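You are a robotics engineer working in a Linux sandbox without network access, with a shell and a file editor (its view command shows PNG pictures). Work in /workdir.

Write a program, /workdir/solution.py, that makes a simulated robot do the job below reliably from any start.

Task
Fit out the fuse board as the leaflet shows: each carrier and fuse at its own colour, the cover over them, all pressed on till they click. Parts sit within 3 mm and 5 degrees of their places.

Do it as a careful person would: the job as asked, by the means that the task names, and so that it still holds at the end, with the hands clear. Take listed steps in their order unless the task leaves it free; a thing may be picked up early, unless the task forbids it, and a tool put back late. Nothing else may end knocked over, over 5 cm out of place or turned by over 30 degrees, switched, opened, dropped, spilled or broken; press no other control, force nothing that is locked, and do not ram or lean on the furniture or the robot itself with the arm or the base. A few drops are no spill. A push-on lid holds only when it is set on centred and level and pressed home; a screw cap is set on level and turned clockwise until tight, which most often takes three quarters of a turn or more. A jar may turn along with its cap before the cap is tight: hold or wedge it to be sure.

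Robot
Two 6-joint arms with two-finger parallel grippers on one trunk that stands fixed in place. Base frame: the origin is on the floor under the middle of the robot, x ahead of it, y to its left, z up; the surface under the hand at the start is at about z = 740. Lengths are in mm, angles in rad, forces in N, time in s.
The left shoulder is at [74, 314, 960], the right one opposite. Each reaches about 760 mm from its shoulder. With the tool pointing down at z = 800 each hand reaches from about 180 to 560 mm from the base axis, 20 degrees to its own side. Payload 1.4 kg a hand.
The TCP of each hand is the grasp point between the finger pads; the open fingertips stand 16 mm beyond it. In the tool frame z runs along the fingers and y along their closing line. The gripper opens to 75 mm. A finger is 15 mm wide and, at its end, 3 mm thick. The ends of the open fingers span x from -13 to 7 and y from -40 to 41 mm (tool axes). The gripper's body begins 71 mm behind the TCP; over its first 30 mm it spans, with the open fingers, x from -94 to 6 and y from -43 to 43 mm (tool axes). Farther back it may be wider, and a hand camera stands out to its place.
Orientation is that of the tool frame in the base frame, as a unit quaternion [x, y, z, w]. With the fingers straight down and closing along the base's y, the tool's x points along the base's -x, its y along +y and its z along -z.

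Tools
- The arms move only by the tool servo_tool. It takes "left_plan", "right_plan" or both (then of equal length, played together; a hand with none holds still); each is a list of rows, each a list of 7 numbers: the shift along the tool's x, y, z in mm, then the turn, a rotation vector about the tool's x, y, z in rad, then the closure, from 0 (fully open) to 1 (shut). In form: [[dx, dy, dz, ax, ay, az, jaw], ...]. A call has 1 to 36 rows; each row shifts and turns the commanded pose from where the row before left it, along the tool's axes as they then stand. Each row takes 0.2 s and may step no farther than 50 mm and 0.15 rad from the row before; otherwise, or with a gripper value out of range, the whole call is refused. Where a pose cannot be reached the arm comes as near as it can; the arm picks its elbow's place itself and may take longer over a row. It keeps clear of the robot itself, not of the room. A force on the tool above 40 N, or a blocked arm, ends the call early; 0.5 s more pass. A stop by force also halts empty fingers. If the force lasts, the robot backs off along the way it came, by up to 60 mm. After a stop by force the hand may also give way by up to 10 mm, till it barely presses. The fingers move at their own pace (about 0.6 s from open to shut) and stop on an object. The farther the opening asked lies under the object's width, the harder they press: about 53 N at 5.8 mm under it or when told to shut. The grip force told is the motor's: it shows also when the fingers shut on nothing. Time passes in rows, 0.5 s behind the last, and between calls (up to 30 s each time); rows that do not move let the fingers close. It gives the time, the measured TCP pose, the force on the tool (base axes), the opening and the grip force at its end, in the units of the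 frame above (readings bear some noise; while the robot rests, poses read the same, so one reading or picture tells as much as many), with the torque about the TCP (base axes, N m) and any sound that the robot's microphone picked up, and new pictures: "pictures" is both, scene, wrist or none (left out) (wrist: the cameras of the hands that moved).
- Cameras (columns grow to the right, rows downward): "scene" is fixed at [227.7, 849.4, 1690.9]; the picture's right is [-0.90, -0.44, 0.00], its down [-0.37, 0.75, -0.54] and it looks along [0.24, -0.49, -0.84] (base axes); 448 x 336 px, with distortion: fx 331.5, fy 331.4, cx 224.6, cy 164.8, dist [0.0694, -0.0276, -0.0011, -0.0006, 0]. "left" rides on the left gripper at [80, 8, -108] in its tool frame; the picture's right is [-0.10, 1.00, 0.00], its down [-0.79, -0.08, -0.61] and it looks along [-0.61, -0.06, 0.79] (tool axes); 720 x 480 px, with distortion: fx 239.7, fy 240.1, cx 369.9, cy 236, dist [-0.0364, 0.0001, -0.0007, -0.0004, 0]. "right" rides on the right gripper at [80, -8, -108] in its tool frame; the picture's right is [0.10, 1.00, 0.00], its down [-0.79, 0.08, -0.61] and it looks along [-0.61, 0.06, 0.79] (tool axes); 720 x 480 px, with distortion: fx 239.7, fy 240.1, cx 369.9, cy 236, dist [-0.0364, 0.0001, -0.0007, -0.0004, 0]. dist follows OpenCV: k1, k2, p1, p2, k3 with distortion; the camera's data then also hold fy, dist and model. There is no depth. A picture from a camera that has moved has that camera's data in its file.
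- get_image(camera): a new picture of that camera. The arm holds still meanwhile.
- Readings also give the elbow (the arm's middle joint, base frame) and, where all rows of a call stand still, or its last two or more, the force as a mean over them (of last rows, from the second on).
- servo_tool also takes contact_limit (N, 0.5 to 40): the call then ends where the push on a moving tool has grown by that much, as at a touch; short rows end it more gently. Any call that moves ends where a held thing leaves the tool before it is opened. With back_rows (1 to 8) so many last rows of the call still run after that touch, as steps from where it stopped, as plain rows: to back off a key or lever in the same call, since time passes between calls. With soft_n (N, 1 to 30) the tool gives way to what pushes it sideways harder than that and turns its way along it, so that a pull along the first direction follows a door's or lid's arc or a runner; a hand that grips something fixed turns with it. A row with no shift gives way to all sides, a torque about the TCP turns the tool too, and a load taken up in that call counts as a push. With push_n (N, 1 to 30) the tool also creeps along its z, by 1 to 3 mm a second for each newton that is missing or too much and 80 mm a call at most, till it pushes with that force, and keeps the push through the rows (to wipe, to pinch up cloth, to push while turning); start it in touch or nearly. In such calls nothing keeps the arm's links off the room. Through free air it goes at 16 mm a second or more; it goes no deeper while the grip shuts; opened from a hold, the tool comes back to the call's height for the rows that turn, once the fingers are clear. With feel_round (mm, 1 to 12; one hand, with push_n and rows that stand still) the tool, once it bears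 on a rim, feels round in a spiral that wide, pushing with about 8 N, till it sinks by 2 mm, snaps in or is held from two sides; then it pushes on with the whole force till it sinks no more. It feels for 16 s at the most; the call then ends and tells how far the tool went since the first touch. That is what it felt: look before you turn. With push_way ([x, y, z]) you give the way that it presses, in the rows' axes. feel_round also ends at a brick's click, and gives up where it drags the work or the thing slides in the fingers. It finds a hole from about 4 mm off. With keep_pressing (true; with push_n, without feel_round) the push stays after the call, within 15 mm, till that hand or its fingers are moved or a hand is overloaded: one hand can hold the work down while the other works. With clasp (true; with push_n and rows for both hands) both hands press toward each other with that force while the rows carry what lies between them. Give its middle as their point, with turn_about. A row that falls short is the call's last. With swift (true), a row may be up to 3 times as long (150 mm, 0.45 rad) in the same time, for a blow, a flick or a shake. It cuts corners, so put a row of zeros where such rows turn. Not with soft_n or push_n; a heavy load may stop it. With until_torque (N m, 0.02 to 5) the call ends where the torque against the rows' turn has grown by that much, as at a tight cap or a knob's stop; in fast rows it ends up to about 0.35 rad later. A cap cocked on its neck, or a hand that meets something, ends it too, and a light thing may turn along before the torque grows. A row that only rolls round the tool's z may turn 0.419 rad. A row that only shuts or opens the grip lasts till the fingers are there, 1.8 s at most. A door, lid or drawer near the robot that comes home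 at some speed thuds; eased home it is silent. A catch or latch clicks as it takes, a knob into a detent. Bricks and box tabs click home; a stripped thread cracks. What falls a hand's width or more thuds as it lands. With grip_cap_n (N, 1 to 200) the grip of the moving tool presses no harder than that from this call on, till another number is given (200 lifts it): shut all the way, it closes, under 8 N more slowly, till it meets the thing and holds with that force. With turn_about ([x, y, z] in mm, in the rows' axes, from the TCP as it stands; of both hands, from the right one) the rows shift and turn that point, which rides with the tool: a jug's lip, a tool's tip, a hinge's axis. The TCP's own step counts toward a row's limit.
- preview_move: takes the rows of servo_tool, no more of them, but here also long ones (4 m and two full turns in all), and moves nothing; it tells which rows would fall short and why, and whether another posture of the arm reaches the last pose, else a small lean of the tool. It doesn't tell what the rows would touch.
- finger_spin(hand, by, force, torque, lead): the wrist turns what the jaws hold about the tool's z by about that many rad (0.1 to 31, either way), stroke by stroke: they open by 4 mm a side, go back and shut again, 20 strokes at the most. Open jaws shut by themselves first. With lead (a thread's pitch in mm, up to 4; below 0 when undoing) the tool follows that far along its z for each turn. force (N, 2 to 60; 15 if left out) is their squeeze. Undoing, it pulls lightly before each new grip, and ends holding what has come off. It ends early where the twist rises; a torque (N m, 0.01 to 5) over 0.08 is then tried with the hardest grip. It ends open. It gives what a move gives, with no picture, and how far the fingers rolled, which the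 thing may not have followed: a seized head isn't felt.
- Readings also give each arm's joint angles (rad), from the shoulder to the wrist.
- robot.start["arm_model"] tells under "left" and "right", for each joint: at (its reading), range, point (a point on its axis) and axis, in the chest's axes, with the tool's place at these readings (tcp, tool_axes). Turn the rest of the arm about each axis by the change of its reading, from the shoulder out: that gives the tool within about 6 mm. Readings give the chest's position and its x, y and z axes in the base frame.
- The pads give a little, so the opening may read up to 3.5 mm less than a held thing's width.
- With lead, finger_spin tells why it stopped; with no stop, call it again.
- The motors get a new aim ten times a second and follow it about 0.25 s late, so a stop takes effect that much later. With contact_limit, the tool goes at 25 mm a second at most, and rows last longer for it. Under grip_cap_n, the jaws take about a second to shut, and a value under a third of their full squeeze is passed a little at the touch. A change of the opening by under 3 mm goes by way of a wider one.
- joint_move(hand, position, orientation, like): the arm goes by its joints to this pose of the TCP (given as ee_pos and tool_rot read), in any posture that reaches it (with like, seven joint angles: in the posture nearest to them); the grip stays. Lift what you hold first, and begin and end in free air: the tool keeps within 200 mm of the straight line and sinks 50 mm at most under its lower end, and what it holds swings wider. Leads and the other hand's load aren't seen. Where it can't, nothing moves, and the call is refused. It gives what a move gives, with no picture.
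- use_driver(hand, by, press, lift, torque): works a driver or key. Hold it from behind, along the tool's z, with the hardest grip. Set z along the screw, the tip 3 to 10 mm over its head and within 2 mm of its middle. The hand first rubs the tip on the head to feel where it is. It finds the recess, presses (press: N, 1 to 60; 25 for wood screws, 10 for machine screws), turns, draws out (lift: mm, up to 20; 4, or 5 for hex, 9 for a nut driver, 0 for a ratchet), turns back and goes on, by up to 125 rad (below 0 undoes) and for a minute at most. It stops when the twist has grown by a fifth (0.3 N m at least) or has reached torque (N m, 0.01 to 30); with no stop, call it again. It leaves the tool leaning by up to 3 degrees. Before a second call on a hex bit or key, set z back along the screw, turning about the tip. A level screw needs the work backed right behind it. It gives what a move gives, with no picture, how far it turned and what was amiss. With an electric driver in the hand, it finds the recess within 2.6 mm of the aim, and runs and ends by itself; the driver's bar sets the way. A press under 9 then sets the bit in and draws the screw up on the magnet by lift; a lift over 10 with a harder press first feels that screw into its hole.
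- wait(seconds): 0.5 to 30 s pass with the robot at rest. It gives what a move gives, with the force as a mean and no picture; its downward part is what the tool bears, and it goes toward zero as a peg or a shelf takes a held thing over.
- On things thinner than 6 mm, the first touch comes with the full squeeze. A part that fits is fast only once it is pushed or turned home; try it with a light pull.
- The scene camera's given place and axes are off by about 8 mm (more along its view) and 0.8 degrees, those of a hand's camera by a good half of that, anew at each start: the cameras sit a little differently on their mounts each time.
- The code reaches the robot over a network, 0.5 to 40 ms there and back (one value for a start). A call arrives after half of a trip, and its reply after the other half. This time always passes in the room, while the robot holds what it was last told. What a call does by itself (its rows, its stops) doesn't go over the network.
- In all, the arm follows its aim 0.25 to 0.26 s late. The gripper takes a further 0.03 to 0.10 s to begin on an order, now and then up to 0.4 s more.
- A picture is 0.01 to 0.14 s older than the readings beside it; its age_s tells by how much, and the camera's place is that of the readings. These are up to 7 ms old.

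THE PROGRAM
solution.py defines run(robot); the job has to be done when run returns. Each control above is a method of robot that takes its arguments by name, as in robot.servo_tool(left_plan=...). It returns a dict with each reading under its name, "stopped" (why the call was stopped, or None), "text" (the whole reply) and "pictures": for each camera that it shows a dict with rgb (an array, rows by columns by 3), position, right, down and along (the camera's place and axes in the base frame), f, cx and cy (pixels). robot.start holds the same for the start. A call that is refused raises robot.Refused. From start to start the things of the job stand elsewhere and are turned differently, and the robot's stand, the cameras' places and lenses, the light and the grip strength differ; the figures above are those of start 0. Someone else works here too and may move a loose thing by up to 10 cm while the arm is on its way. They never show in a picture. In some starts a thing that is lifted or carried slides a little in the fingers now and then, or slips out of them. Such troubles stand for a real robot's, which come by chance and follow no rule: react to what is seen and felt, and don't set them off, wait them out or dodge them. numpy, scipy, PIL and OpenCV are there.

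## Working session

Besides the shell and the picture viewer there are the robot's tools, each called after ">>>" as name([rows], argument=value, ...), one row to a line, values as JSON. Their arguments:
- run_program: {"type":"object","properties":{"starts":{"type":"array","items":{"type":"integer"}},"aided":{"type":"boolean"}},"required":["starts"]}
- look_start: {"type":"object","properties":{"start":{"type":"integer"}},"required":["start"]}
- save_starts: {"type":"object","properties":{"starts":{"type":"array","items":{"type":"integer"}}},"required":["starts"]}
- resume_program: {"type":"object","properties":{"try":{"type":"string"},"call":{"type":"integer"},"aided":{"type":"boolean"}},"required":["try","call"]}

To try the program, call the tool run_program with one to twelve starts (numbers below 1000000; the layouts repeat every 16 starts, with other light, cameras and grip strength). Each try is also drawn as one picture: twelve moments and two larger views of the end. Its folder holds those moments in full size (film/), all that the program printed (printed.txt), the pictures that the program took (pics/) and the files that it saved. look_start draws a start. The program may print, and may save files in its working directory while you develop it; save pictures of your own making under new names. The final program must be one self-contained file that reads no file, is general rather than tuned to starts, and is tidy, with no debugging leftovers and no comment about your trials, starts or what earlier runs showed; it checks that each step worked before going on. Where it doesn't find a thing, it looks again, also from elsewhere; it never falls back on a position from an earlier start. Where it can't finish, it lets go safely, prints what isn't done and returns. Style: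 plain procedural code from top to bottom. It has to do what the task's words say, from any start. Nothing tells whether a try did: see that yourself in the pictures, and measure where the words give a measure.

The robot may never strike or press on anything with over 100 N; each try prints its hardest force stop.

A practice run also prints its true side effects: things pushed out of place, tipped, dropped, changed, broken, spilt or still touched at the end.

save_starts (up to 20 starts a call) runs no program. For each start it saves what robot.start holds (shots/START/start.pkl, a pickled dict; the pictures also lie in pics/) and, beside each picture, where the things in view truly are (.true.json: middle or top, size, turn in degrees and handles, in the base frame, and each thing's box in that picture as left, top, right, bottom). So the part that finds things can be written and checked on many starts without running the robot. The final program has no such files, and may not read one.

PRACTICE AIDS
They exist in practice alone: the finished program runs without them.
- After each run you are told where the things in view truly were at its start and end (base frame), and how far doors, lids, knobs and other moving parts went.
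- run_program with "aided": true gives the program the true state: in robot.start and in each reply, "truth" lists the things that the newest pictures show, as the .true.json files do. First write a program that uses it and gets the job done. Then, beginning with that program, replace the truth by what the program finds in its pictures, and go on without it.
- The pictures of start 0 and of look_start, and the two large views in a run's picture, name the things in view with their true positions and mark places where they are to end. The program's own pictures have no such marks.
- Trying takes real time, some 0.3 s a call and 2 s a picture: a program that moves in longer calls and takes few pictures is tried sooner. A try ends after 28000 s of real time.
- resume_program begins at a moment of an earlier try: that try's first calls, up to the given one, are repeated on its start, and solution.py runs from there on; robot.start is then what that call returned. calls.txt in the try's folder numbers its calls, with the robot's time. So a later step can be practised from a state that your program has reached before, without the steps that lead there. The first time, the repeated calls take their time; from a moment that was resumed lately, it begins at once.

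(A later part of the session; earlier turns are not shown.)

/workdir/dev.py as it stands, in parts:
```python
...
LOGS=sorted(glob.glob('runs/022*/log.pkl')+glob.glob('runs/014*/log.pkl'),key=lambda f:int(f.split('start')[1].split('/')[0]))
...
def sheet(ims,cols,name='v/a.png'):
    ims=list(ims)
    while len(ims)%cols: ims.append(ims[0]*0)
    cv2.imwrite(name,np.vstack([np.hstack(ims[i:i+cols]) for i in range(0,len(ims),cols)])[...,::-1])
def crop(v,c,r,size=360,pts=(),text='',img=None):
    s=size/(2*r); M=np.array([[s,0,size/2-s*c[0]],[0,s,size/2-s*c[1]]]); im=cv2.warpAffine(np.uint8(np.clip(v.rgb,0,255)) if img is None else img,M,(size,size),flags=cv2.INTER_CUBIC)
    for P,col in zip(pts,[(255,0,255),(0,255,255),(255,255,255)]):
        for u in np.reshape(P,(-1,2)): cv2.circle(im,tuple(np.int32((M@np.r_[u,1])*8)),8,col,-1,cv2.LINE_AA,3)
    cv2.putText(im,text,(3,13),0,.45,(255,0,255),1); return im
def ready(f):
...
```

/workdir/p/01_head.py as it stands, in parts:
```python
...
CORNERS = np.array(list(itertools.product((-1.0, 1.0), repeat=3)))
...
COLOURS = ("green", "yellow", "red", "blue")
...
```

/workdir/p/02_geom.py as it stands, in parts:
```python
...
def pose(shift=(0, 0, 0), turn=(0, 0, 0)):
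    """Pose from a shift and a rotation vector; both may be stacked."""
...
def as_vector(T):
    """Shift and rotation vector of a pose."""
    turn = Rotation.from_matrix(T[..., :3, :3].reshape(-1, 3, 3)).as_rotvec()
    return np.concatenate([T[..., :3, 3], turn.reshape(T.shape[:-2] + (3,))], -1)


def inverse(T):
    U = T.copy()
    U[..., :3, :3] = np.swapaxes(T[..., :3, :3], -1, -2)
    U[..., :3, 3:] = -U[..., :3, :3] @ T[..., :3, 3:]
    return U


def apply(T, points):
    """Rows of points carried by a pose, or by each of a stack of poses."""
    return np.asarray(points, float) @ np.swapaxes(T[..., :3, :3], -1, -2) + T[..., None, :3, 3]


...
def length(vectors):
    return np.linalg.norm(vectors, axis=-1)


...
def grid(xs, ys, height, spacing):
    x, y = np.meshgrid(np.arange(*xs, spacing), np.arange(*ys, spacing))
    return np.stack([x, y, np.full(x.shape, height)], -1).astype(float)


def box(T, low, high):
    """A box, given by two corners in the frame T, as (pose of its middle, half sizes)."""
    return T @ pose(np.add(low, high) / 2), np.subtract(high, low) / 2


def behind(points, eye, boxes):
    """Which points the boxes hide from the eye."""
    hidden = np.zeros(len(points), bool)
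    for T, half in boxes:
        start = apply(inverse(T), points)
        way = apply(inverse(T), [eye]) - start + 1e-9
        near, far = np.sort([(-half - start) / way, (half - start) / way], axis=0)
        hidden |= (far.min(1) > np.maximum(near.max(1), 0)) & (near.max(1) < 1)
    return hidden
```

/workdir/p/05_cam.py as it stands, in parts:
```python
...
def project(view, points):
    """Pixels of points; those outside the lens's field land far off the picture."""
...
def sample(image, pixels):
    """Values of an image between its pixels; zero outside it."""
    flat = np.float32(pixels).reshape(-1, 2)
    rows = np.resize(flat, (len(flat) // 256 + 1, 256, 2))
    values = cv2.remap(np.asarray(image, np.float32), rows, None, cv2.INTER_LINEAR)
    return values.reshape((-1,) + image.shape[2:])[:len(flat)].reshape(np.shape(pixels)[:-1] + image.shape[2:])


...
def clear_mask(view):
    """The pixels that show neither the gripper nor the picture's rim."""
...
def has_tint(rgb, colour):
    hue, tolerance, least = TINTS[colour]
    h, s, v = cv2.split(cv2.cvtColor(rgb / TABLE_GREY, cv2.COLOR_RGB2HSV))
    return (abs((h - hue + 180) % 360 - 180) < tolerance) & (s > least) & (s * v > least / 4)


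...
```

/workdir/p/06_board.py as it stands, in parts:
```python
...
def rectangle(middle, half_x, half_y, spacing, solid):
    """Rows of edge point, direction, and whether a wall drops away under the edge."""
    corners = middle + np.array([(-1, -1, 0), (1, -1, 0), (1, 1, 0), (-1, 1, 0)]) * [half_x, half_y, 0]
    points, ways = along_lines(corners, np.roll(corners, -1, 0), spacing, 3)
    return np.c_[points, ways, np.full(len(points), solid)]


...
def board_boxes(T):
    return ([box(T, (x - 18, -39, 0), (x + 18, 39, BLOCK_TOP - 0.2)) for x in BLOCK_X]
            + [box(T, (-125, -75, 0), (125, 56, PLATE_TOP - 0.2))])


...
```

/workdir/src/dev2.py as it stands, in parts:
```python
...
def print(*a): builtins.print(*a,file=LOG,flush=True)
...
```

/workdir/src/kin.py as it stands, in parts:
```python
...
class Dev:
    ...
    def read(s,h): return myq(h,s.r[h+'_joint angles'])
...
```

View /workdir/v/a.png

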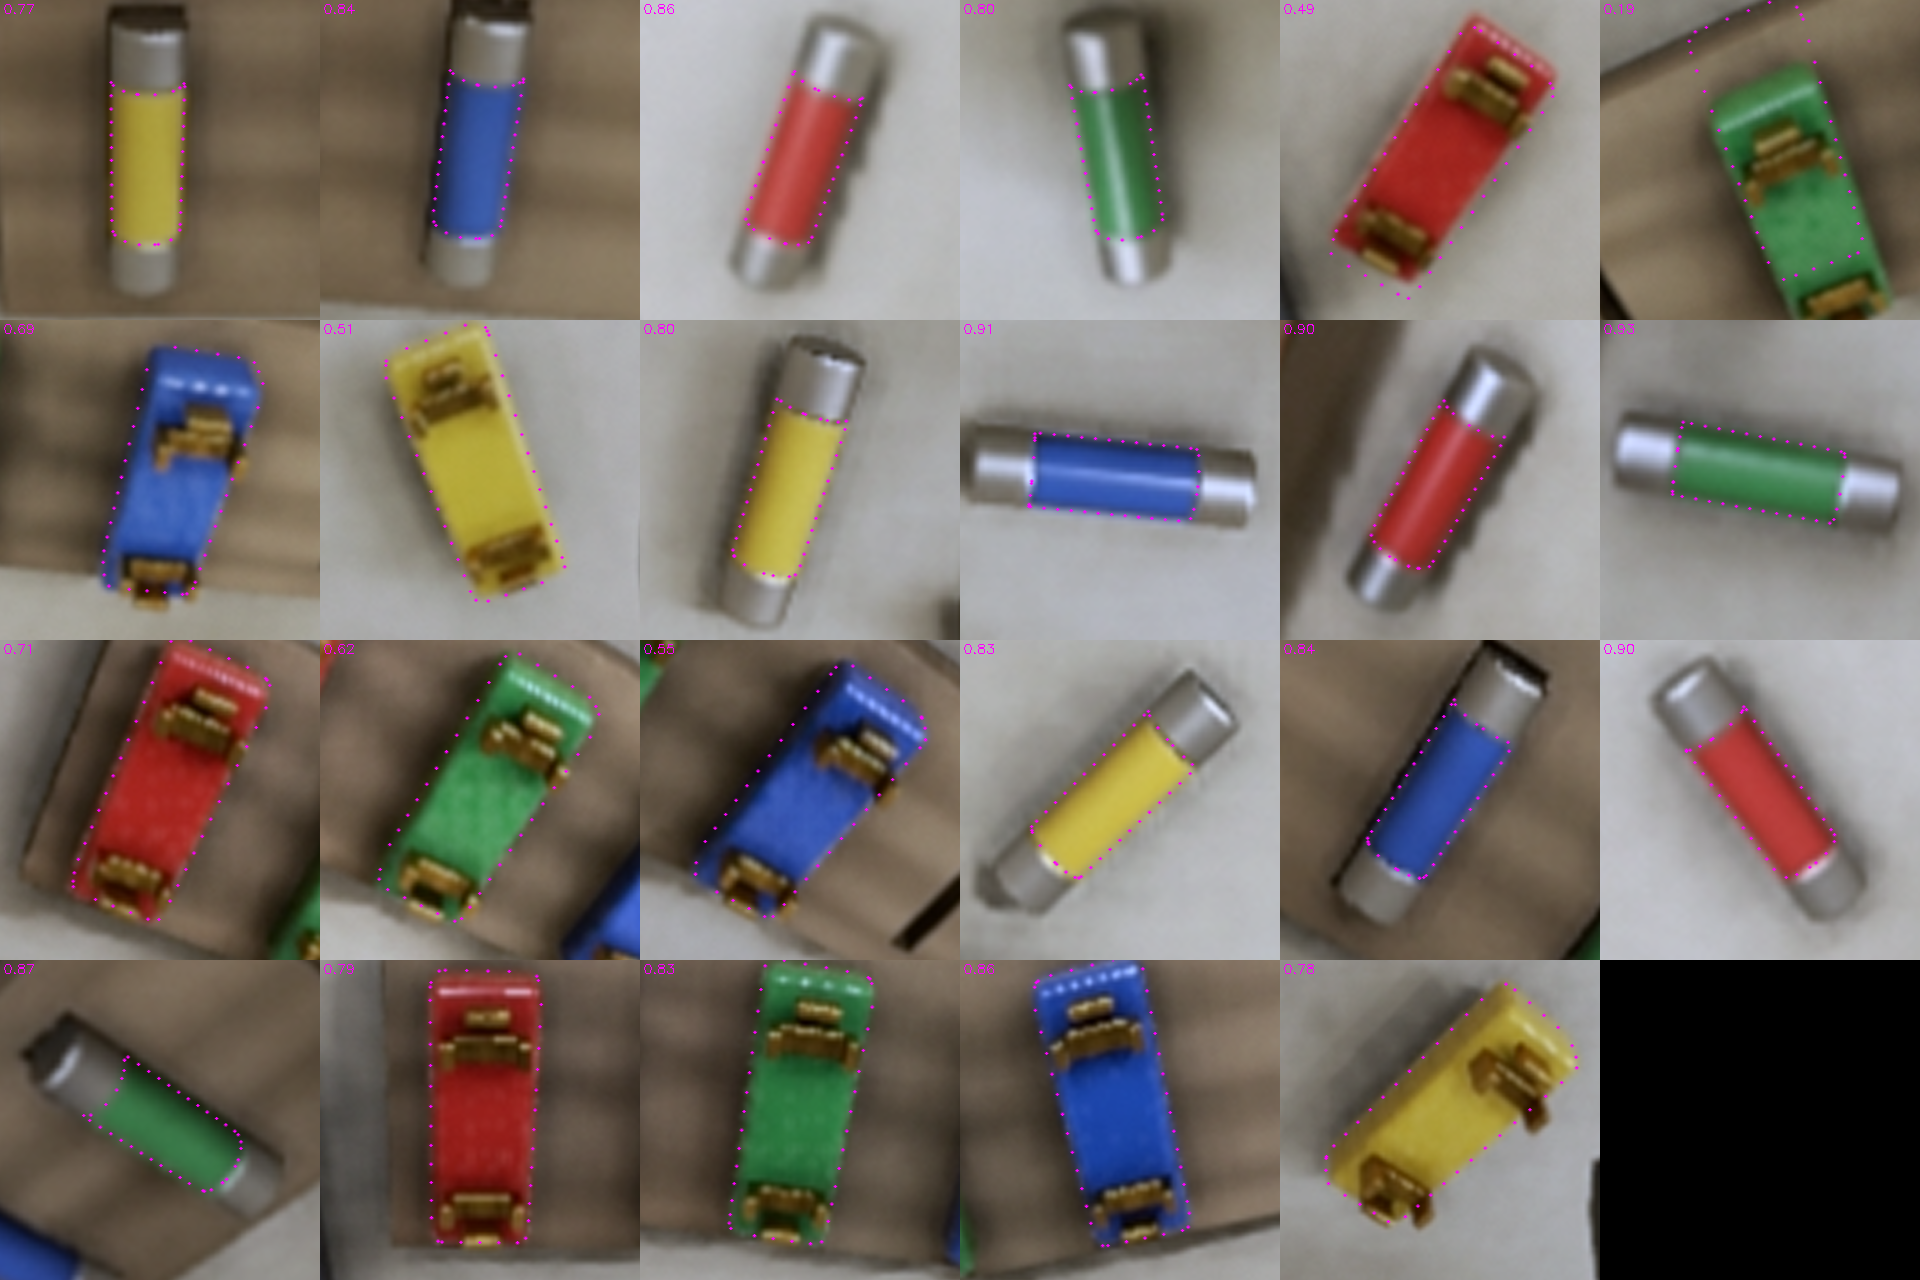

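```bash
cd /workdir; cat > t29.py <<'E'
from dev import *
for f in LOGS:
    w,V=ready(f)
    for v in V:
        if abs(v.lead).max()>.05: print(f,v.tag,v.arm.name,v.q,v.lead*1000)
ims=[]
for f in LOGS[:10]:
    w,V=ready(f)
    for v in V:
        if 'cover' in v.tag and v.tag in v.true:
            T=v.true[v.tag]@pose(-Z*43); p=apply(T,[Z*45])[0]; d=length(p-v.camera[:3,3])
            ims.append(crop(v,project(v,p),240*130/d,380,[project(v,apply(T,CORNERS*[102,42,30]+Z*30)),project(v,apply(T,[Z*86]))],text=f[14:16]))
sheet(ims,5)
E
python t29.py
```

```text
runs/014_start1/log.pkl clear fuse cover right [ 0.49  1.08  0.5   1.13  0.   -0.02] [  2.4   32.25 -76.79  30.36 -13.78   2.94]
runs/014_start3/log.pkl clear fuse cover right [ 0.19  1.06  0.51  1.14  0.01 -0.01] [ -1.34  57.88 -96.97  28.5  -13.32  -1.16]
runs/014_start3/log.pkl board left [-0.1   1.2   0.41  1.27  0.01 -1.05] [  7.62 -17.54  53.12 -34.24  15.49 -13.61]
runs/014_start3/log.pkl board left [-0.16  0.64  1.46  0.59  0.01  0.08] [ -9.   -19.44 -58.25  -3.54 -10.07  11.66]
runs/014_start3/log.pkl red fuse left [-0.46  1.01  0.96  1.33  0.01  0.08] [-11.32  12.61 -84.24   6.16 -17.64  21.22]
runs/014_start3/log.pkl red fuse carrier left [0.2  0.78 1.29 1.23 0.   0.06] [ -6.5   -8.62 -55.5   -6.54  -7.64  13.32]
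runs/014_start3/log.pkl green fuse carrier left [ 0.33  0.89  1.07  1.3  -0.    0.06] [-13.05  19.51 -85.72  31.72   0.97  10.29]
runs/014_start3/log.pkl blue fuse carrier left [ 0.13  1.07  0.52  1.23 -0.01  0.07] [  -8.97   70.32 -181.19   74.17   -1.55   12.32]
runs/014_start3/log.pkl yellow fuse carrier left [ 0.38  1.03  0.9   0.59 -0.02  0.07] [ -10.05   18.69 -110.27    8.92    4.      2.82]
runs/022_start4/log.pkl blue fuse carrier left [ 0.18  1.19  0.48  1.22 -0.01  0.09] [  2.35 -26.51  54.45 -35.67   1.84 -10.95]
runs/022_start6/log.pkl green fuse left [-0.85  1.13  0.59  1.22  0.    0.59] [ -6.7   45.05 -54.53  31.82 -10.17  10.02]
runs/022_start10/log.pkl yellow fuse right [ 0.36  1.08  0.72  1.34  0.01 -0.01] [ -7.26  45.99 -72.21  13.88 -10.92 -14.59]
runs/022_start11/log.pkl board right [ 0.88  0.96  0.64  1.04 -0.01 -0.02] [ -9.67  46.56 -83.27  12.59 -12.3  -11.05]
runs/022_start12/log.pkl board right [ 0.76  0.85  0.76  1.11 -0.01 -0.02] [  0.07  35.48 -52.3   -4.25  -4.43  -8.75]
```

View /workdir/v/a.png

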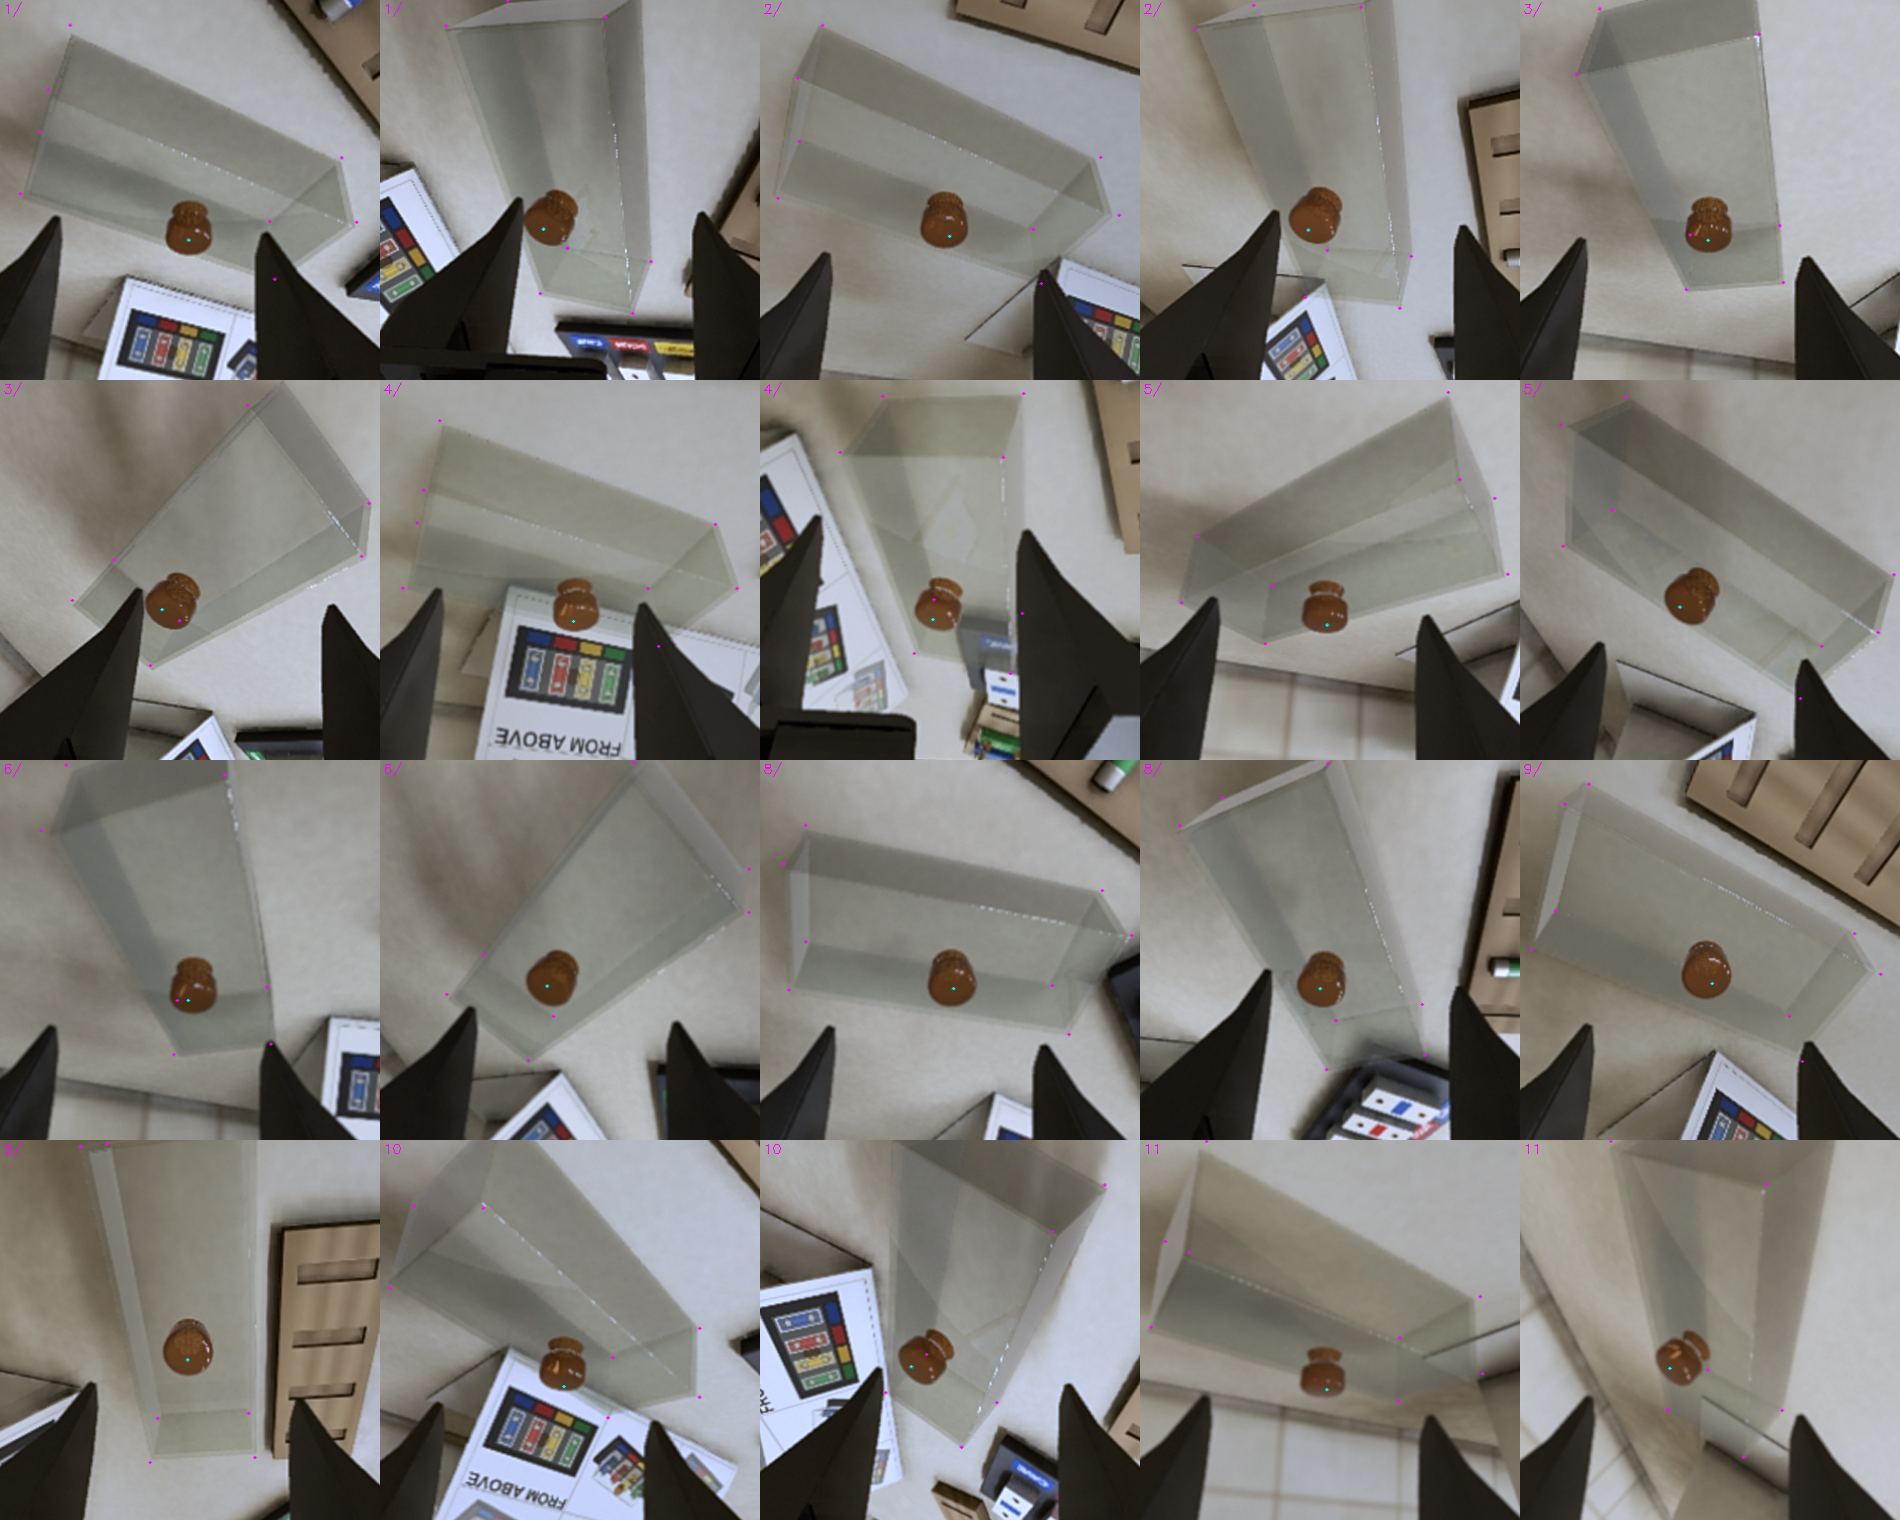

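```bash
cd /workdir; cat > t30.py <<'E'
from dev import *
import time
def votes(views,masks,points):
    seen=np.zeros(points.shape[:-1]); yes=seen.copy()
    for v,m in zip(views,masks):
        s=sample(np.dstack([clear_mask(v),m*clear_mask(v)]),project(v,points)); seen+=s[...,0]; yes+=s[...,1]
    return yes/(seen+.5),seen
ims=[]
for f in LOGS:
    w,V=ready(f); U=[v for v in V if v.tag in('survey',)]; t=time.time()
    P=np.array([grid((520,1000),(-200,680),z,7) for z in range(63,270,7)])
    r,n=votes(U,[cv2.dilate(np.uint8(v.rgb.min(2)<70),np.ones((3,3))) for v in U],P)
    ink=P[(r>.8)&(n>3.5)]
    L=[v.true['leaflet'] for v in V if 'leaflet' in v.true][0]; q=apply(inverse(L),ink)
    im=np.full((200,600,3),255,np.uint8)
    for x,y,z in q: cv2.circle(im,(int(150+x/2),int(100+y/2)),0,(0,0,0)); cv2.circle(im,(int(350+y/2),int(100-z/2)),0,(0,0,0))
    cv2.rectangle(im,(45,52),(255,148),(255,0,0)); cv2.rectangle(im,(302,34),(398,166),(255,0,0))
    G=grid((150,900),(-450,900),18,4); r,n=votes(U,[has_tint(v.rgb,'wood') for v in U],G)
    im[:,480:591]=cv2.resize(np.uint8(r*255),(111,200),interpolation=cv2.INTER_AREA)[...,None]
    cv2.putText(im,f[14:16]+' %.1f'%(time.time()-t),(3,13),0,.45,(255,0,255),1); ims.append(im)
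sheet(ims,3)
E
python t30.py
```

```text
(no output)
```

View /workdir/v/a.png

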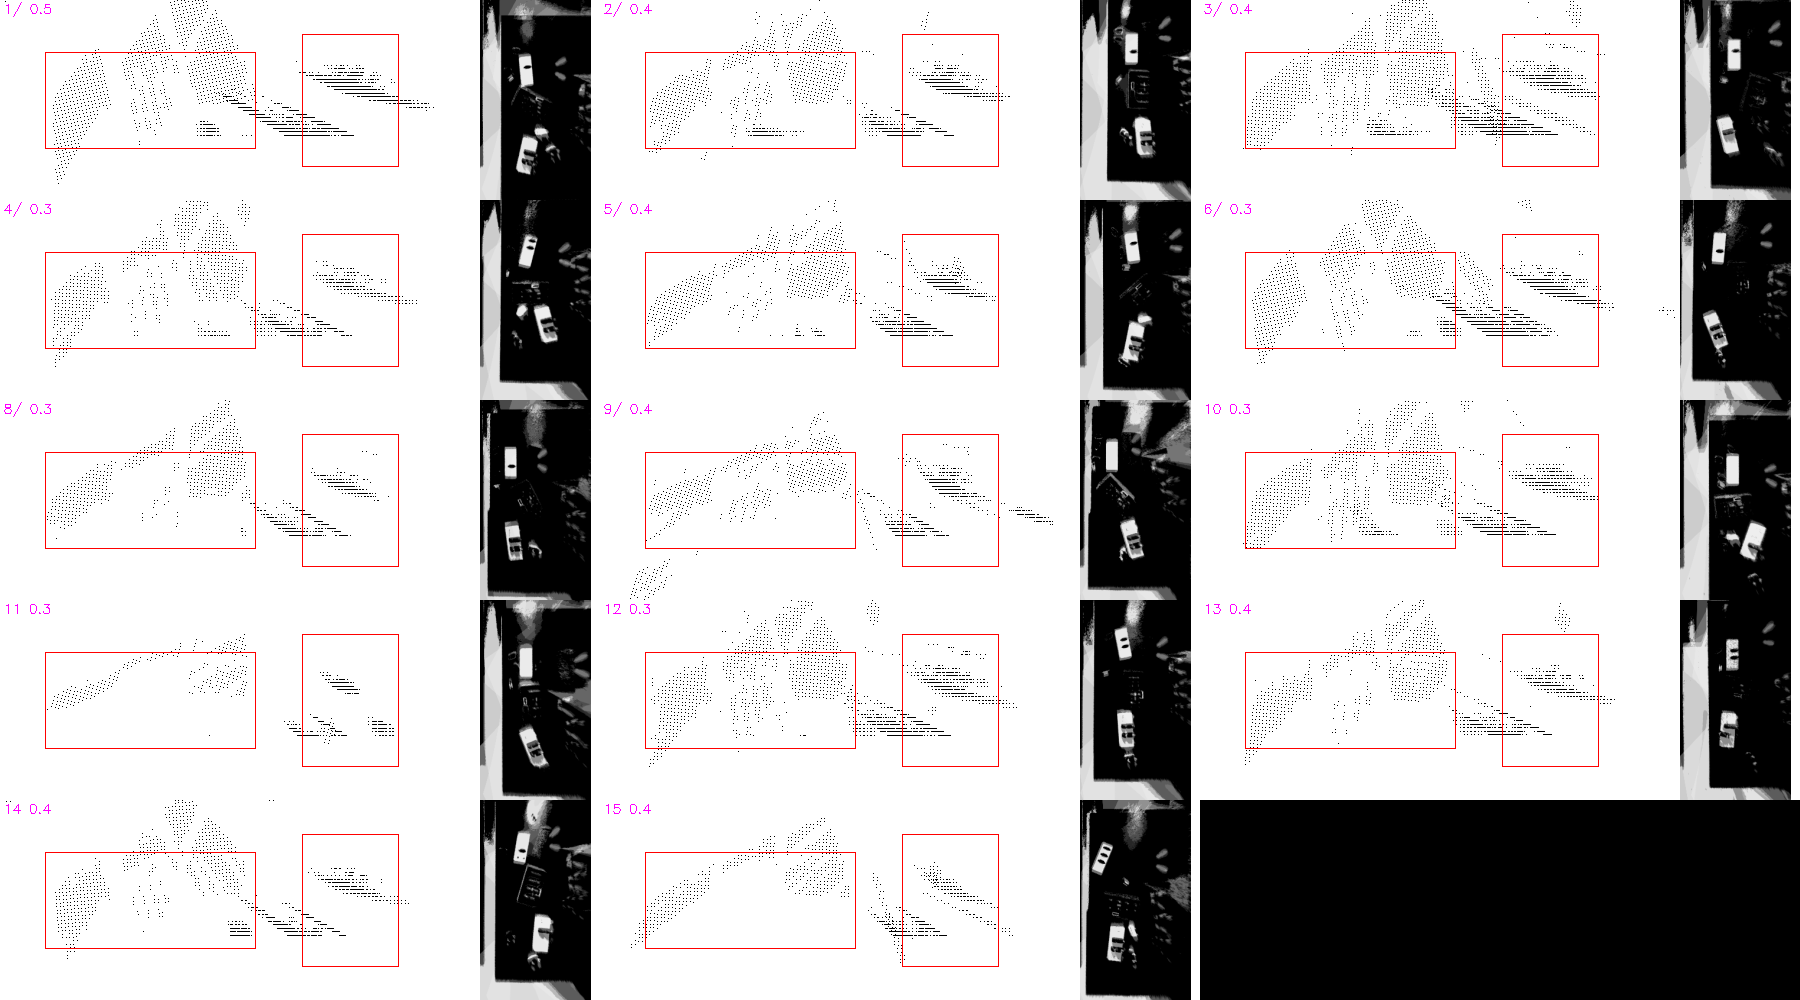

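```bash
cd /workdir; cat > p/08_scene.py <<'E'

# ---------------------------------------------------------------- what else stands on the table

def mean_over(views, images, points):
    """The mean of what the images, one for each view, show at these points."""
    total = sum(sample(np.dstack([image * clear_mask(view), clear_mask(view)]), project(view, points))
                for view, image in zip(views, images))
    return total[..., 0] / (total[..., 1] + 0.3)


def find_holders(views):
    """Boxes for the two wooden holders: wood-coloured oblongs of their sizes with bare table round them."""
    cells, holders = grid((130, 950), (-520, 920), 18, 4), []
    wood = mean_over(views, [has_tint(view.rgb, "wood") for view in views], cells)
    for size in np.array([(230, 85, 22), (200, 75, 14)]):
        matches = []
        for heading in np.radians(np.arange(0, 180, 2)):
            outside = (abs(apply(pose(turn=-Z * heading), grid((-144, 145), (-144, 145), 0, 4))) - size / 2)[..., :2].max(2)
            inner, ring = np.clip(-outside / 4, 0, 1), np.clip(3 - abs(outside - 14) / 4, 0, 1)
            match = cv2.filter2D(wood, -1, inner / inner.sum() - ring / ring.sum())
            matches.append((match.max(), heading, *cells.reshape(-1, 3)[match.argmax(), :2]))
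        score, heading, x, y = max(matches)
        if score > 0.35:
            holders.append((pose((x, y, size[2] / 2), Z * heading), size / 2 + [2, 2, 0]))
            wood[length(cells[..., :2] - (x, y)) < 110] = 0
    return holders


def find_leaflet(arms, views):
    """A box for the leaning leaflet: the sheet on which both hands' cameras see the same print."""
    cells = np.array([grid((480, 1080), (-300, 780), z, 6) for z in range(40, 260, 8)])
    agreement = 1
    for arm in arms:
        own = [view for view in views if view.arm is arm]
        greys = [view.rgb.min(2) for view in own]
        details = [cv2.GaussianBlur(grey, (0, 0), 1.5) - cv2.GaussianBlur(grey, (0, 0), 6) for grey in greys]
        agreement = agreement * mean_over(own, np.clip(details, -25, 25), cells)
    matches = []
    for heading in np.radians(np.arange(-39, 40, 3)):
        T = pose((0, 240, 0), Z * heading)
        feet = apply(T, grid((450, 1000), (-700, 700), 0, 6))
        sheet = sum(sample(layer, (feet + T[:3, 0] * z * np.tan(LEAFLET_LEAN) - cells[0, 0, 0])[..., :2] / 6)
                    for layer, z in zip(agreement, cells[:, 0, 0, 2]))
        match = cv2.GaussianBlur(cv2.blur(sheet, (1, 70)), (1, 31), 5)
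        matches.append((match.max(), heading, *feet.reshape(-1, 3)[match.argmax()]))
    _, heading, *foot = max(matches)
    T = pose(foot, Z * heading)
    return [box(T @ pose(turn=Y * LEAFLET_LEAN), (-3, -230, 0), (60, 230, 300)), box(T, (70, -230, 0), (200, 230, 140))]

E
sed -i 's/^def mean_over/LEAFLET_LEAN = 0.47\n\n\ndef mean_over/' p/08_scene.py
cat > t30.py <<'E'
from dev import *
import time,dev
for f in LOGS:
    w,V=ready(f); U=[v for v in V if v.tag in('survey',)]; t=time.time()
    tr={n:T for v in V for n,T in v.true.items()}
    H=find_holders(U); o=[]
    for (T,h),n in zip(H,('carrier holder','fuse holder')): e=as_vector(inverse(tr[n])@T); o+=[e[0],e[1],(np.degrees(e[5])+90)%180-90]
    t1=time.time()-t
    for lean in (.42,.52):
        dev.LEAFLET_LEAN=lean; T=find_leaflet(w.arms,U)[1][0]@pose(-X*135); e=as_vector(pose(turn=-Z*np.pi/2)@inverse(tr['leaflet'])@T); o+=[e[0],e[1],np.degrees(e[5])]
    print(f[14:16],np.array(o).round(1),round(t1,1),round(time.time()-t,1))
E
python t30.py
```

```text
1/ [ 563.  -142.9  -16.9 -461.5    3.3   51.1  -80.1  -17.4   -2.9  -97.9  -13.7    0.1] 1.1 3.2
2/ [ 611.3  -38.1    6.7   86.3 -298.7    9.7  -88.7    2.4   -0.3 -106.7   -3.5   -0.3] 0.9 2.8
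3/ [ 519.5  170.4   14.2  190.2 -308.8   -3.8  -94.1  -14.     0.2 -106.2   -8.     0.2] 1.2 2.8
4/ [ 512.2    6.5   28.9 -387.   127.8   81.9  -86.4    0.1   -0.1 -104.4    0.1   -0.1] 1.2 2.9
5/ [ 629.9 -149.3  -20.3 -531.4  -33.9   54.7  -86.5   -9.8   -1.3  -98.6  -15.5   -1.3] 1.0 2.8
6/ [ 510.1  233.4   27.  -106.3 -212.6   -4.   -88.   -12.9   -2.  -108.4   -8.3    1. ] 1.0 2.7
8/ [ 545.1   44.     7.6 -944.2  134.5   88.6  -87.   -18.2    1.6 -105.   -18.8    1.6] 1.0 2.8
9/ [ 592.4   34.    17.  -135.7 -163.6    8.   -83.8  -20.1    1.   -95.9  -14.3    1. ] 1.0 2.6
10 [ 411.5 -299.4  -19.8  297.  -299.7   -3.8  -83.6   -9.7    0.2 -101.6   -9.7    0.2] 1.0 2.7
11 [ 559.9  180.7   22.8 -947.1  127.8  -89.2  -89.8    0.4   -0.2 -104.3  -15.8    2.8] 1.0 2.7
12 [ 583.7   18.4   -6.  -128.9 -272.    13.   -83.2   -5.4   -2.  -104.6   -9.1    1. ] 1.0 2.7
13 [  513.8    -6.6    -3.4 -1001.2   118.5    -0.4   -85.8   -22.4    -1.4  -103.7   -16.     -1.4] 0.9 2.5
14 [ 573.8 -194.4    4.7 -100.3 -207.2   -9.3  -93.1   -9.7   -1.3 -105.1   -9.4   -1.3] 1.0 2.5
15 [-379.9  152.    84.2    6.2   -0.7   -0.8  -79.8  -12.     0.2  -97.8  -12.1    0.2] 0.9 2.6
```

```bash
cd /workdir; python - <<'E'
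s=open('p/08_scene.py').read()
a=s.index("def find_holders"); b=s.index("def find_leaflet")
s=s[:a]+'''def find_holders(views):
    """Boxes for the two wooden holders: oblongs of their sizes, wooden or hidden by parts, with no wood round them."""
    cells, holders = grid((130, 950), (-520, 920), 18, 4), []
    wood = mean_over(views, [has_tint(view.rgb, "wood") for view in views], cells)
    filled = np.minimum(1, wood + mean_over(views, [sum(has_tint(view.rgb, c) for c in COLOURS) for view in views], cells))
    for half in np.array([(115, 42.5, 11), (100, 37.5, 7)]):
        matches = []
        for heading in np.radians(np.arange(0, 180, 2)):
            beyond = (abs(apply(pose(turn=-Z * heading), grid((-140, 141), (-140, 141), 0, 4))) - half)[..., :2]
            inner, ring = np.clip(0.5 - beyond.max(2) / 4, 0, 1), np.clip(2.5 - abs(beyond.max(2) - 10) / 4, 0, 1)
            sides = [ring * (beyond.argmax(2) == i) for i in range(2)]
            match = cv2.filter2D(filled, -1, inner / inner.sum()) - np.maximum(
                *(cv2.filter2D(wood, -1, side / side.sum(), borderType=cv2.BORDER_REPLICATE) for side in sides))
            matches.append((match.max(), heading, *cells.reshape(-1, 3)[match.argmax(), :2]))
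        score, heading, x, y = max(matches)
        if score > 0.45:
            holders.append((pose((x, y, half[2]), Z * heading), half))
            filled[length(cells[..., :2] - (x, y)) < 90] = 0
    return holders


'''+s[b:]
open('p/08_scene.py','w').write(s)
E
sed -i 's/for lean in (.42,.52)/for lean in ()/' t30.py; python t30.py
```

```text
1/ [ 566.9 -143.8  -18.9 -465.1   -1.    53.1] 2.8 2.8
2/ [ 607.4  -38.5    6.7 -568.    56.5   -0.3] 3.0 3.0
3/ [515.7 169.4  14.2] 3.0 3.0
4/ [ 509.4    1.6   28.9 -412.2  191.8  -24.1] 3.5 3.5
5/ [ 629.9 -149.3  -24.3 -705.8 -126.8   26.7] 3.8 3.8
6/ [ 513.8  235.    27.  -533.6  -14.5  -18. ] 3.2 3.2
8/ [ 545.1   44.     7.6 -494.6   -4.4   -1.4] 3.2 3.2
9/ [592.4  34.   17. ] 2.7 2.7
10 [ 411.5 -299.4  -19.8 -448.3  117.9   20.2] 2.4 2.4
11 [ 559.9  180.7   20.8 -537.4    5.3  -15.2] 2.5 2.5
12 [ 579.7   18.1   -6.  -539.1 -111.3   13. ] 2.5 2.5
13 [513.8  -6.6  -3.4] 2.6 2.6
14 [ 573.8 -194.4    4.7 -653.8  199.7    2.7] 2.6 2.6
15 [ 569.6 -157.6   14.2 -448.   281.4  -14.8] 2.7 2.7
```

```bash
cd /workdir; python - <<'E'
s=open('p/08_scene.py').read()
a=s.index("def find_holders"); b=s.index("def find_leaflet")
s=s[:a]+'''def find_holders(views):
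    """Boxes for the wooden holders: oblongs of about their size that show wood or the parts on it."""
    cells = grid((130, 950), (-520, 920), 14, 3)
    filled = mean_over(views, [sum(has_tint(view.rgb, c) for c in ("wood", *COLOURS)) > 0 for view in views], cells)
    mask = cv2.morphologyEx(np.uint8(filled > 0.65), cv2.MORPH_CLOSE, np.ones((3, 3)))
    mask = cv2.morphologyEx(mask, cv2.MORPH_OPEN, cv2.getStructuringElement(cv2.MORPH_ELLIPSE, (13, 13)))
    holders = []
    for contour in cv2.findContours(mask, cv2.RETR_LIST, cv2.CHAIN_APPROX_NONE)[0]:
        middle, size, angle = cv2.minAreaRect(np.float32(cells[contour[:, 0, 1], contour[:, 0, 0], :2]))
        if 160 < max(size) < 290 and 55 < min(size) < 125:
            height = 22 if max(size) > 212 else 14
            holders.append((pose((*middle, height / 2), Z * np.radians(angle)), np.r_[size, height] / 2))
    find_holders.dbg=filled,mask
    return holders


'''+s[b:]
open('p/08_scene.py','w').write(s)
E
cat > t30.py <<'E'
from dev import *
import time,dev
ims=[]
for f in LOGS:
    w,V=ready(f); U=[v for v in V if v.tag in('survey',)]; t=time.time()
    tr={n:T for v in V for n,T in v.true.items()}
    H=sorted(find_holders(U),key=lambda h:-h[0][1,3]); o=[]
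    for (T,h),n in zip(H,('carrier holder','fuse holder')): e=as_vector(inverse(tr[n])@T); o+=[e[0],e[1],(np.degrees(e[5])+45)%90-45,*np.sort(h*2)]
    print(f[14:16],np.array(o).round(1),round(time.time()-t,1)); a,b=find_holders.dbg; ims.append(np.uint8(np.dstack([a,a,b])*255))
sheet(ims,7)
E
python t30.py
```

```text
1/ [] 0.5
2/ [610.  -34.2   4.7  14.   84.  198. ] 0.3
3/ [ -2.   -1.9   0.9  22.   99.1 242.7] 0.3
4/ [] 0.2
5/ [-74.1 -23.9   9.7  14.   72.8 165.5   1.2  -9.3  -0.6  14.   85.8 199. ] 0.3
6/ [  0.8   0.4   0.7  22.   95.3 238.1] 0.3
8/ [544.6  47.9   7.6  14.   78.  192. ] 0.3
9/ [588.2  33.8  17.   14.   78.  198. ] 0.3
10 [  1.3  -0.6  -0.2  22.  114.6 233.5  -1.4  -5.1   0.2  14.   81.  195. ] 0.2
11 [548.3 181.2  22.8  14.   84.  201. ] 0.3
12 [799.9 101.2   4.   14.   81.  165. ] 0.3
13 [-430.4  219.5   -3.4   14.    90.   195. ] 0.3
14 [  3.2  -1.7   1.   22.  113.3 246.8   0.1  -4.5   0.2  14.   83.8 206.2] 0.3
15 [] 0.3
```

View /workdir/v/a.png

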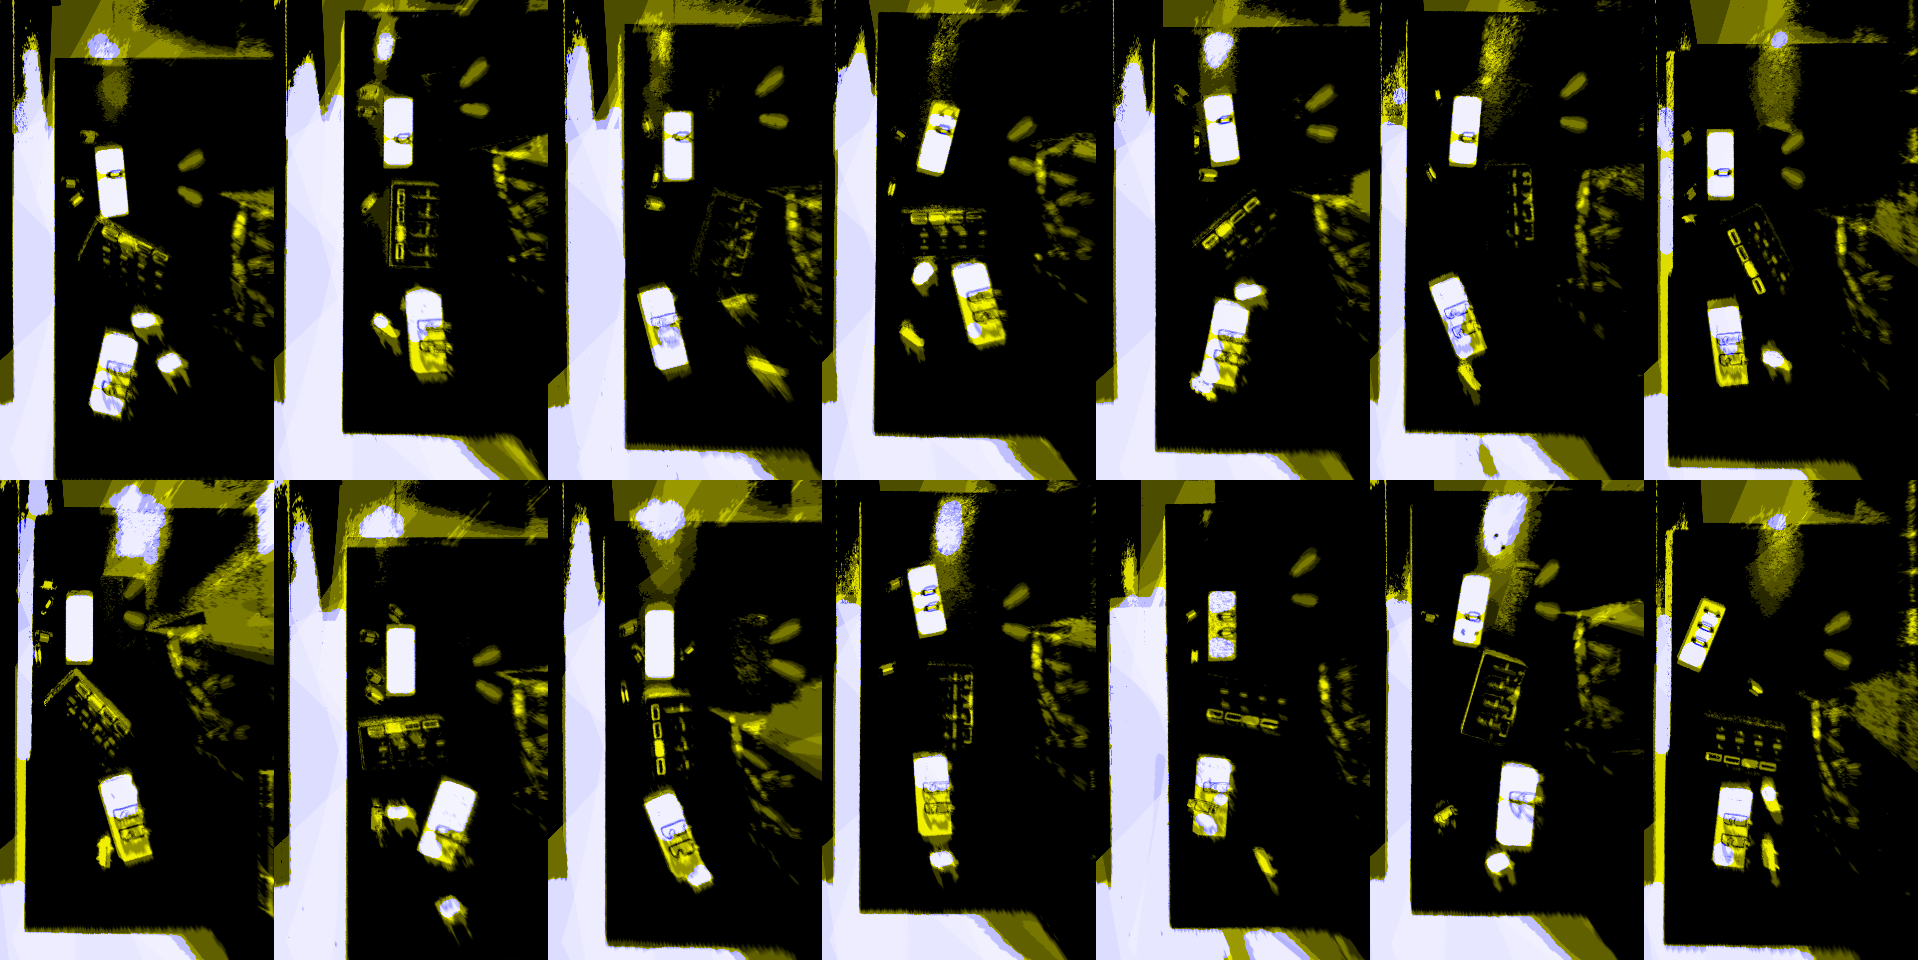

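```bash
cd /workdir; python - <<'E'
s=open('p/08_scene.py').read()
a=s.index("def mean_over"); b=s.index("def find_leaflet")
s=s[:a]+'''def mean_over(views, images, points):
    """The mean of what the images, one for each view, show at these points; near views count most."""
    total = sum(sample(np.dstack([image * clear_mask(view), clear_mask(view)]), project(view, points))
                * (500 / length(points - view.camera[:3, 3])[..., None]) ** 4 for view, image in zip(views, images))
    return total[..., 0] / (total[..., 1] + 0.03)


def find_holders(world, views):
    """Boxes for the two wooden holders: oblongs of their sizes that are more colourful than the table."""
    coloured = mean_over(views, [view.rgb.min(2) < 0.79 * view.rgb.max(2) for view in views], TABLE + 12 * Z)
    taken, holders = board_boxes(world.board), []
    for half in np.array([(100, 37.5, 7), (115, 42.5, 11)]):
        coloured[distance(TABLE, taken + holders) < 12] = 0
        matches = []
        for heading in np.radians(np.arange(0, 180, 2)):
            beyond = (abs(apply(pose(turn=-Z * heading), grid((-136, 137), (-136, 137), 0, 4))) - half)[..., :2]
            inner, ring = np.clip(0.5 - beyond.max(2) / 4, 0, 1), np.clip(2 - abs(beyond.max(2) - 8) / 4, 0, 1)
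            inside, ends, sides = (cv2.filter2D(np.float32(coloured), -1, area / area.sum(), borderType=cv2.BORDER_REPLICATE)
                                   for area in (inner, ring * (beyond.argmax(2) == 0), ring * beyond.argmax(2)))
            match = inside - 0.6 * ends - 0.4 * sides
            matches.append((match.max(), heading, *TABLE.reshape(-1, 3)[match.argmax(), :2]))
        score, heading, x, y = max(matches)
        print(round(score,2),end=' ')
        if score > 0.45:
            holders.append((pose((x, y, half[2]), Z * heading), half))
    return holders


'''+s[b:]
s=s.replace("LEAFLET_LEAN = 0.47\n","TABLE = grid((130, 950), (-520, 920), 0, 4)\nLEAFLET_LEAN = 0.47\n")
open('p/08_scene.py','w').write(s)
s=open('p/02_geom.py').read()
s=s.replace('''def behind(''','''def distance(points, boxes):
    """Distance of points from the nearest box; negative inside."""
    nearest = np.full(points.shape[:-1], 1e3)
    for T, half in boxes:
        beyond = abs((points - T[:3, 3]) @ T[:3, :3]) - half
        nearest = np.minimum(nearest, length(np.maximum(beyond, 0)) + np.minimum(beyond.max(-1), 0))
    return nearest


def behind(''')
open('p/02_geom.py','w').write(s)
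E
cat > t30.py <<'E'
from dev import *
import time,dev
for f in LOGS:
    w,V=ready(f); U=[v for v in V if v.tag in('survey',)]; t=time.time()
    tr={n:T for v in V for n,T in v.true.items()}
    H=find_holders(w,U); o=[]
    for (T,h),n in zip(H,('fuse holder','carrier holder')): e=as_vector(inverse(tr[n])@T); o+=[e[0],e[1],(np.degrees(e[5])+90)%180-90]
    t1=time.time()-t
    T=find_leaflet(w.arms,U)[1][0]@pose(-X*135); e=as_vector(pose(turn=-Z*np.pi/2)@inverse(tr['leaflet'])@T); o+=[e[0]+96.5,e[1],np.degrees(e[5])]
    print(f[14:16],np.array(o).round(1),round(t1,1),round(time.time()-t,1))
E
python t30.py
```

```text
0.77 0.65 1/ [  1.   -3.5  -0.9   2.4 -10.5   1.1   4.6 -13.7   0.1] 2.8 4.0
0.8 0.56 2/ [ -0.3  -6.3   1.7   3.1 -12.1   0.7   1.8  -3.5  -0.3] 3.0 4.1
0.76 0.66 3/ [ -2.7  -9.3   0.2  -3.    1.4   2.2  -3.6 -20.    0.2] 2.9 3.9
0.74 0.64 4/ [  0.9  -2.6  -0.1  -0.8 -10.    0.9  -1.9  -5.9  -0.1] 2.9 4.0
0.75 0.6 5/ [  1.2  -8.   -1.3  -1.4  -3.   -2.3   3.9 -15.7  -1.3] 2.8 3.7
0.83 0.76 6/ [ 0.5 -3.5  0.   1.  -0.3  1.  -5.9 -8.2  1. ] 2.5 3.3
0.81 0.68 8/ [  5.4  -2.8   0.6   2.3  -0.7   1.6   3.8 -17.1  -1.4] 2.5 3.3
0.86 0.59 9/ [  4.4  -3.7  -0.    1.7  -3.9   1.    6.7 -20.2   1. ] 2.4 3.2
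0.77 0.66 10 [ -3.9  -4.7   0.2   0.9 -11.2   0.2   7.  -21.7   0.2] 2.5 3.2
0.79 0.56 11 [  2.7   0.7   0.8   8.1  -3.3   0.8   0.6 -11.6  -0.2] 2.3 3.1
0.8 0.72 12 [-1.9 -2.8  1.   0.  -6.4  0.   3.8 -2.9  1. ] 2.4 3.2
0.53 0.63 13 [-486.4  -45.2   31.6  913.7 -154.7   86.6    4.5  -28.2   -1.4] 2.3 3.3
0.77 0.72 14 [-2.2 -4.4  0.7  0.5 -8.6 -1.3 -2.6 -9.5 -1.3] 2.7 3.7
0.74 0.6 15 [  6.2  -0.7  -0.8   1.9  -7.4   0.2  10.8 -18.    0.2] 2.3 4.0
```

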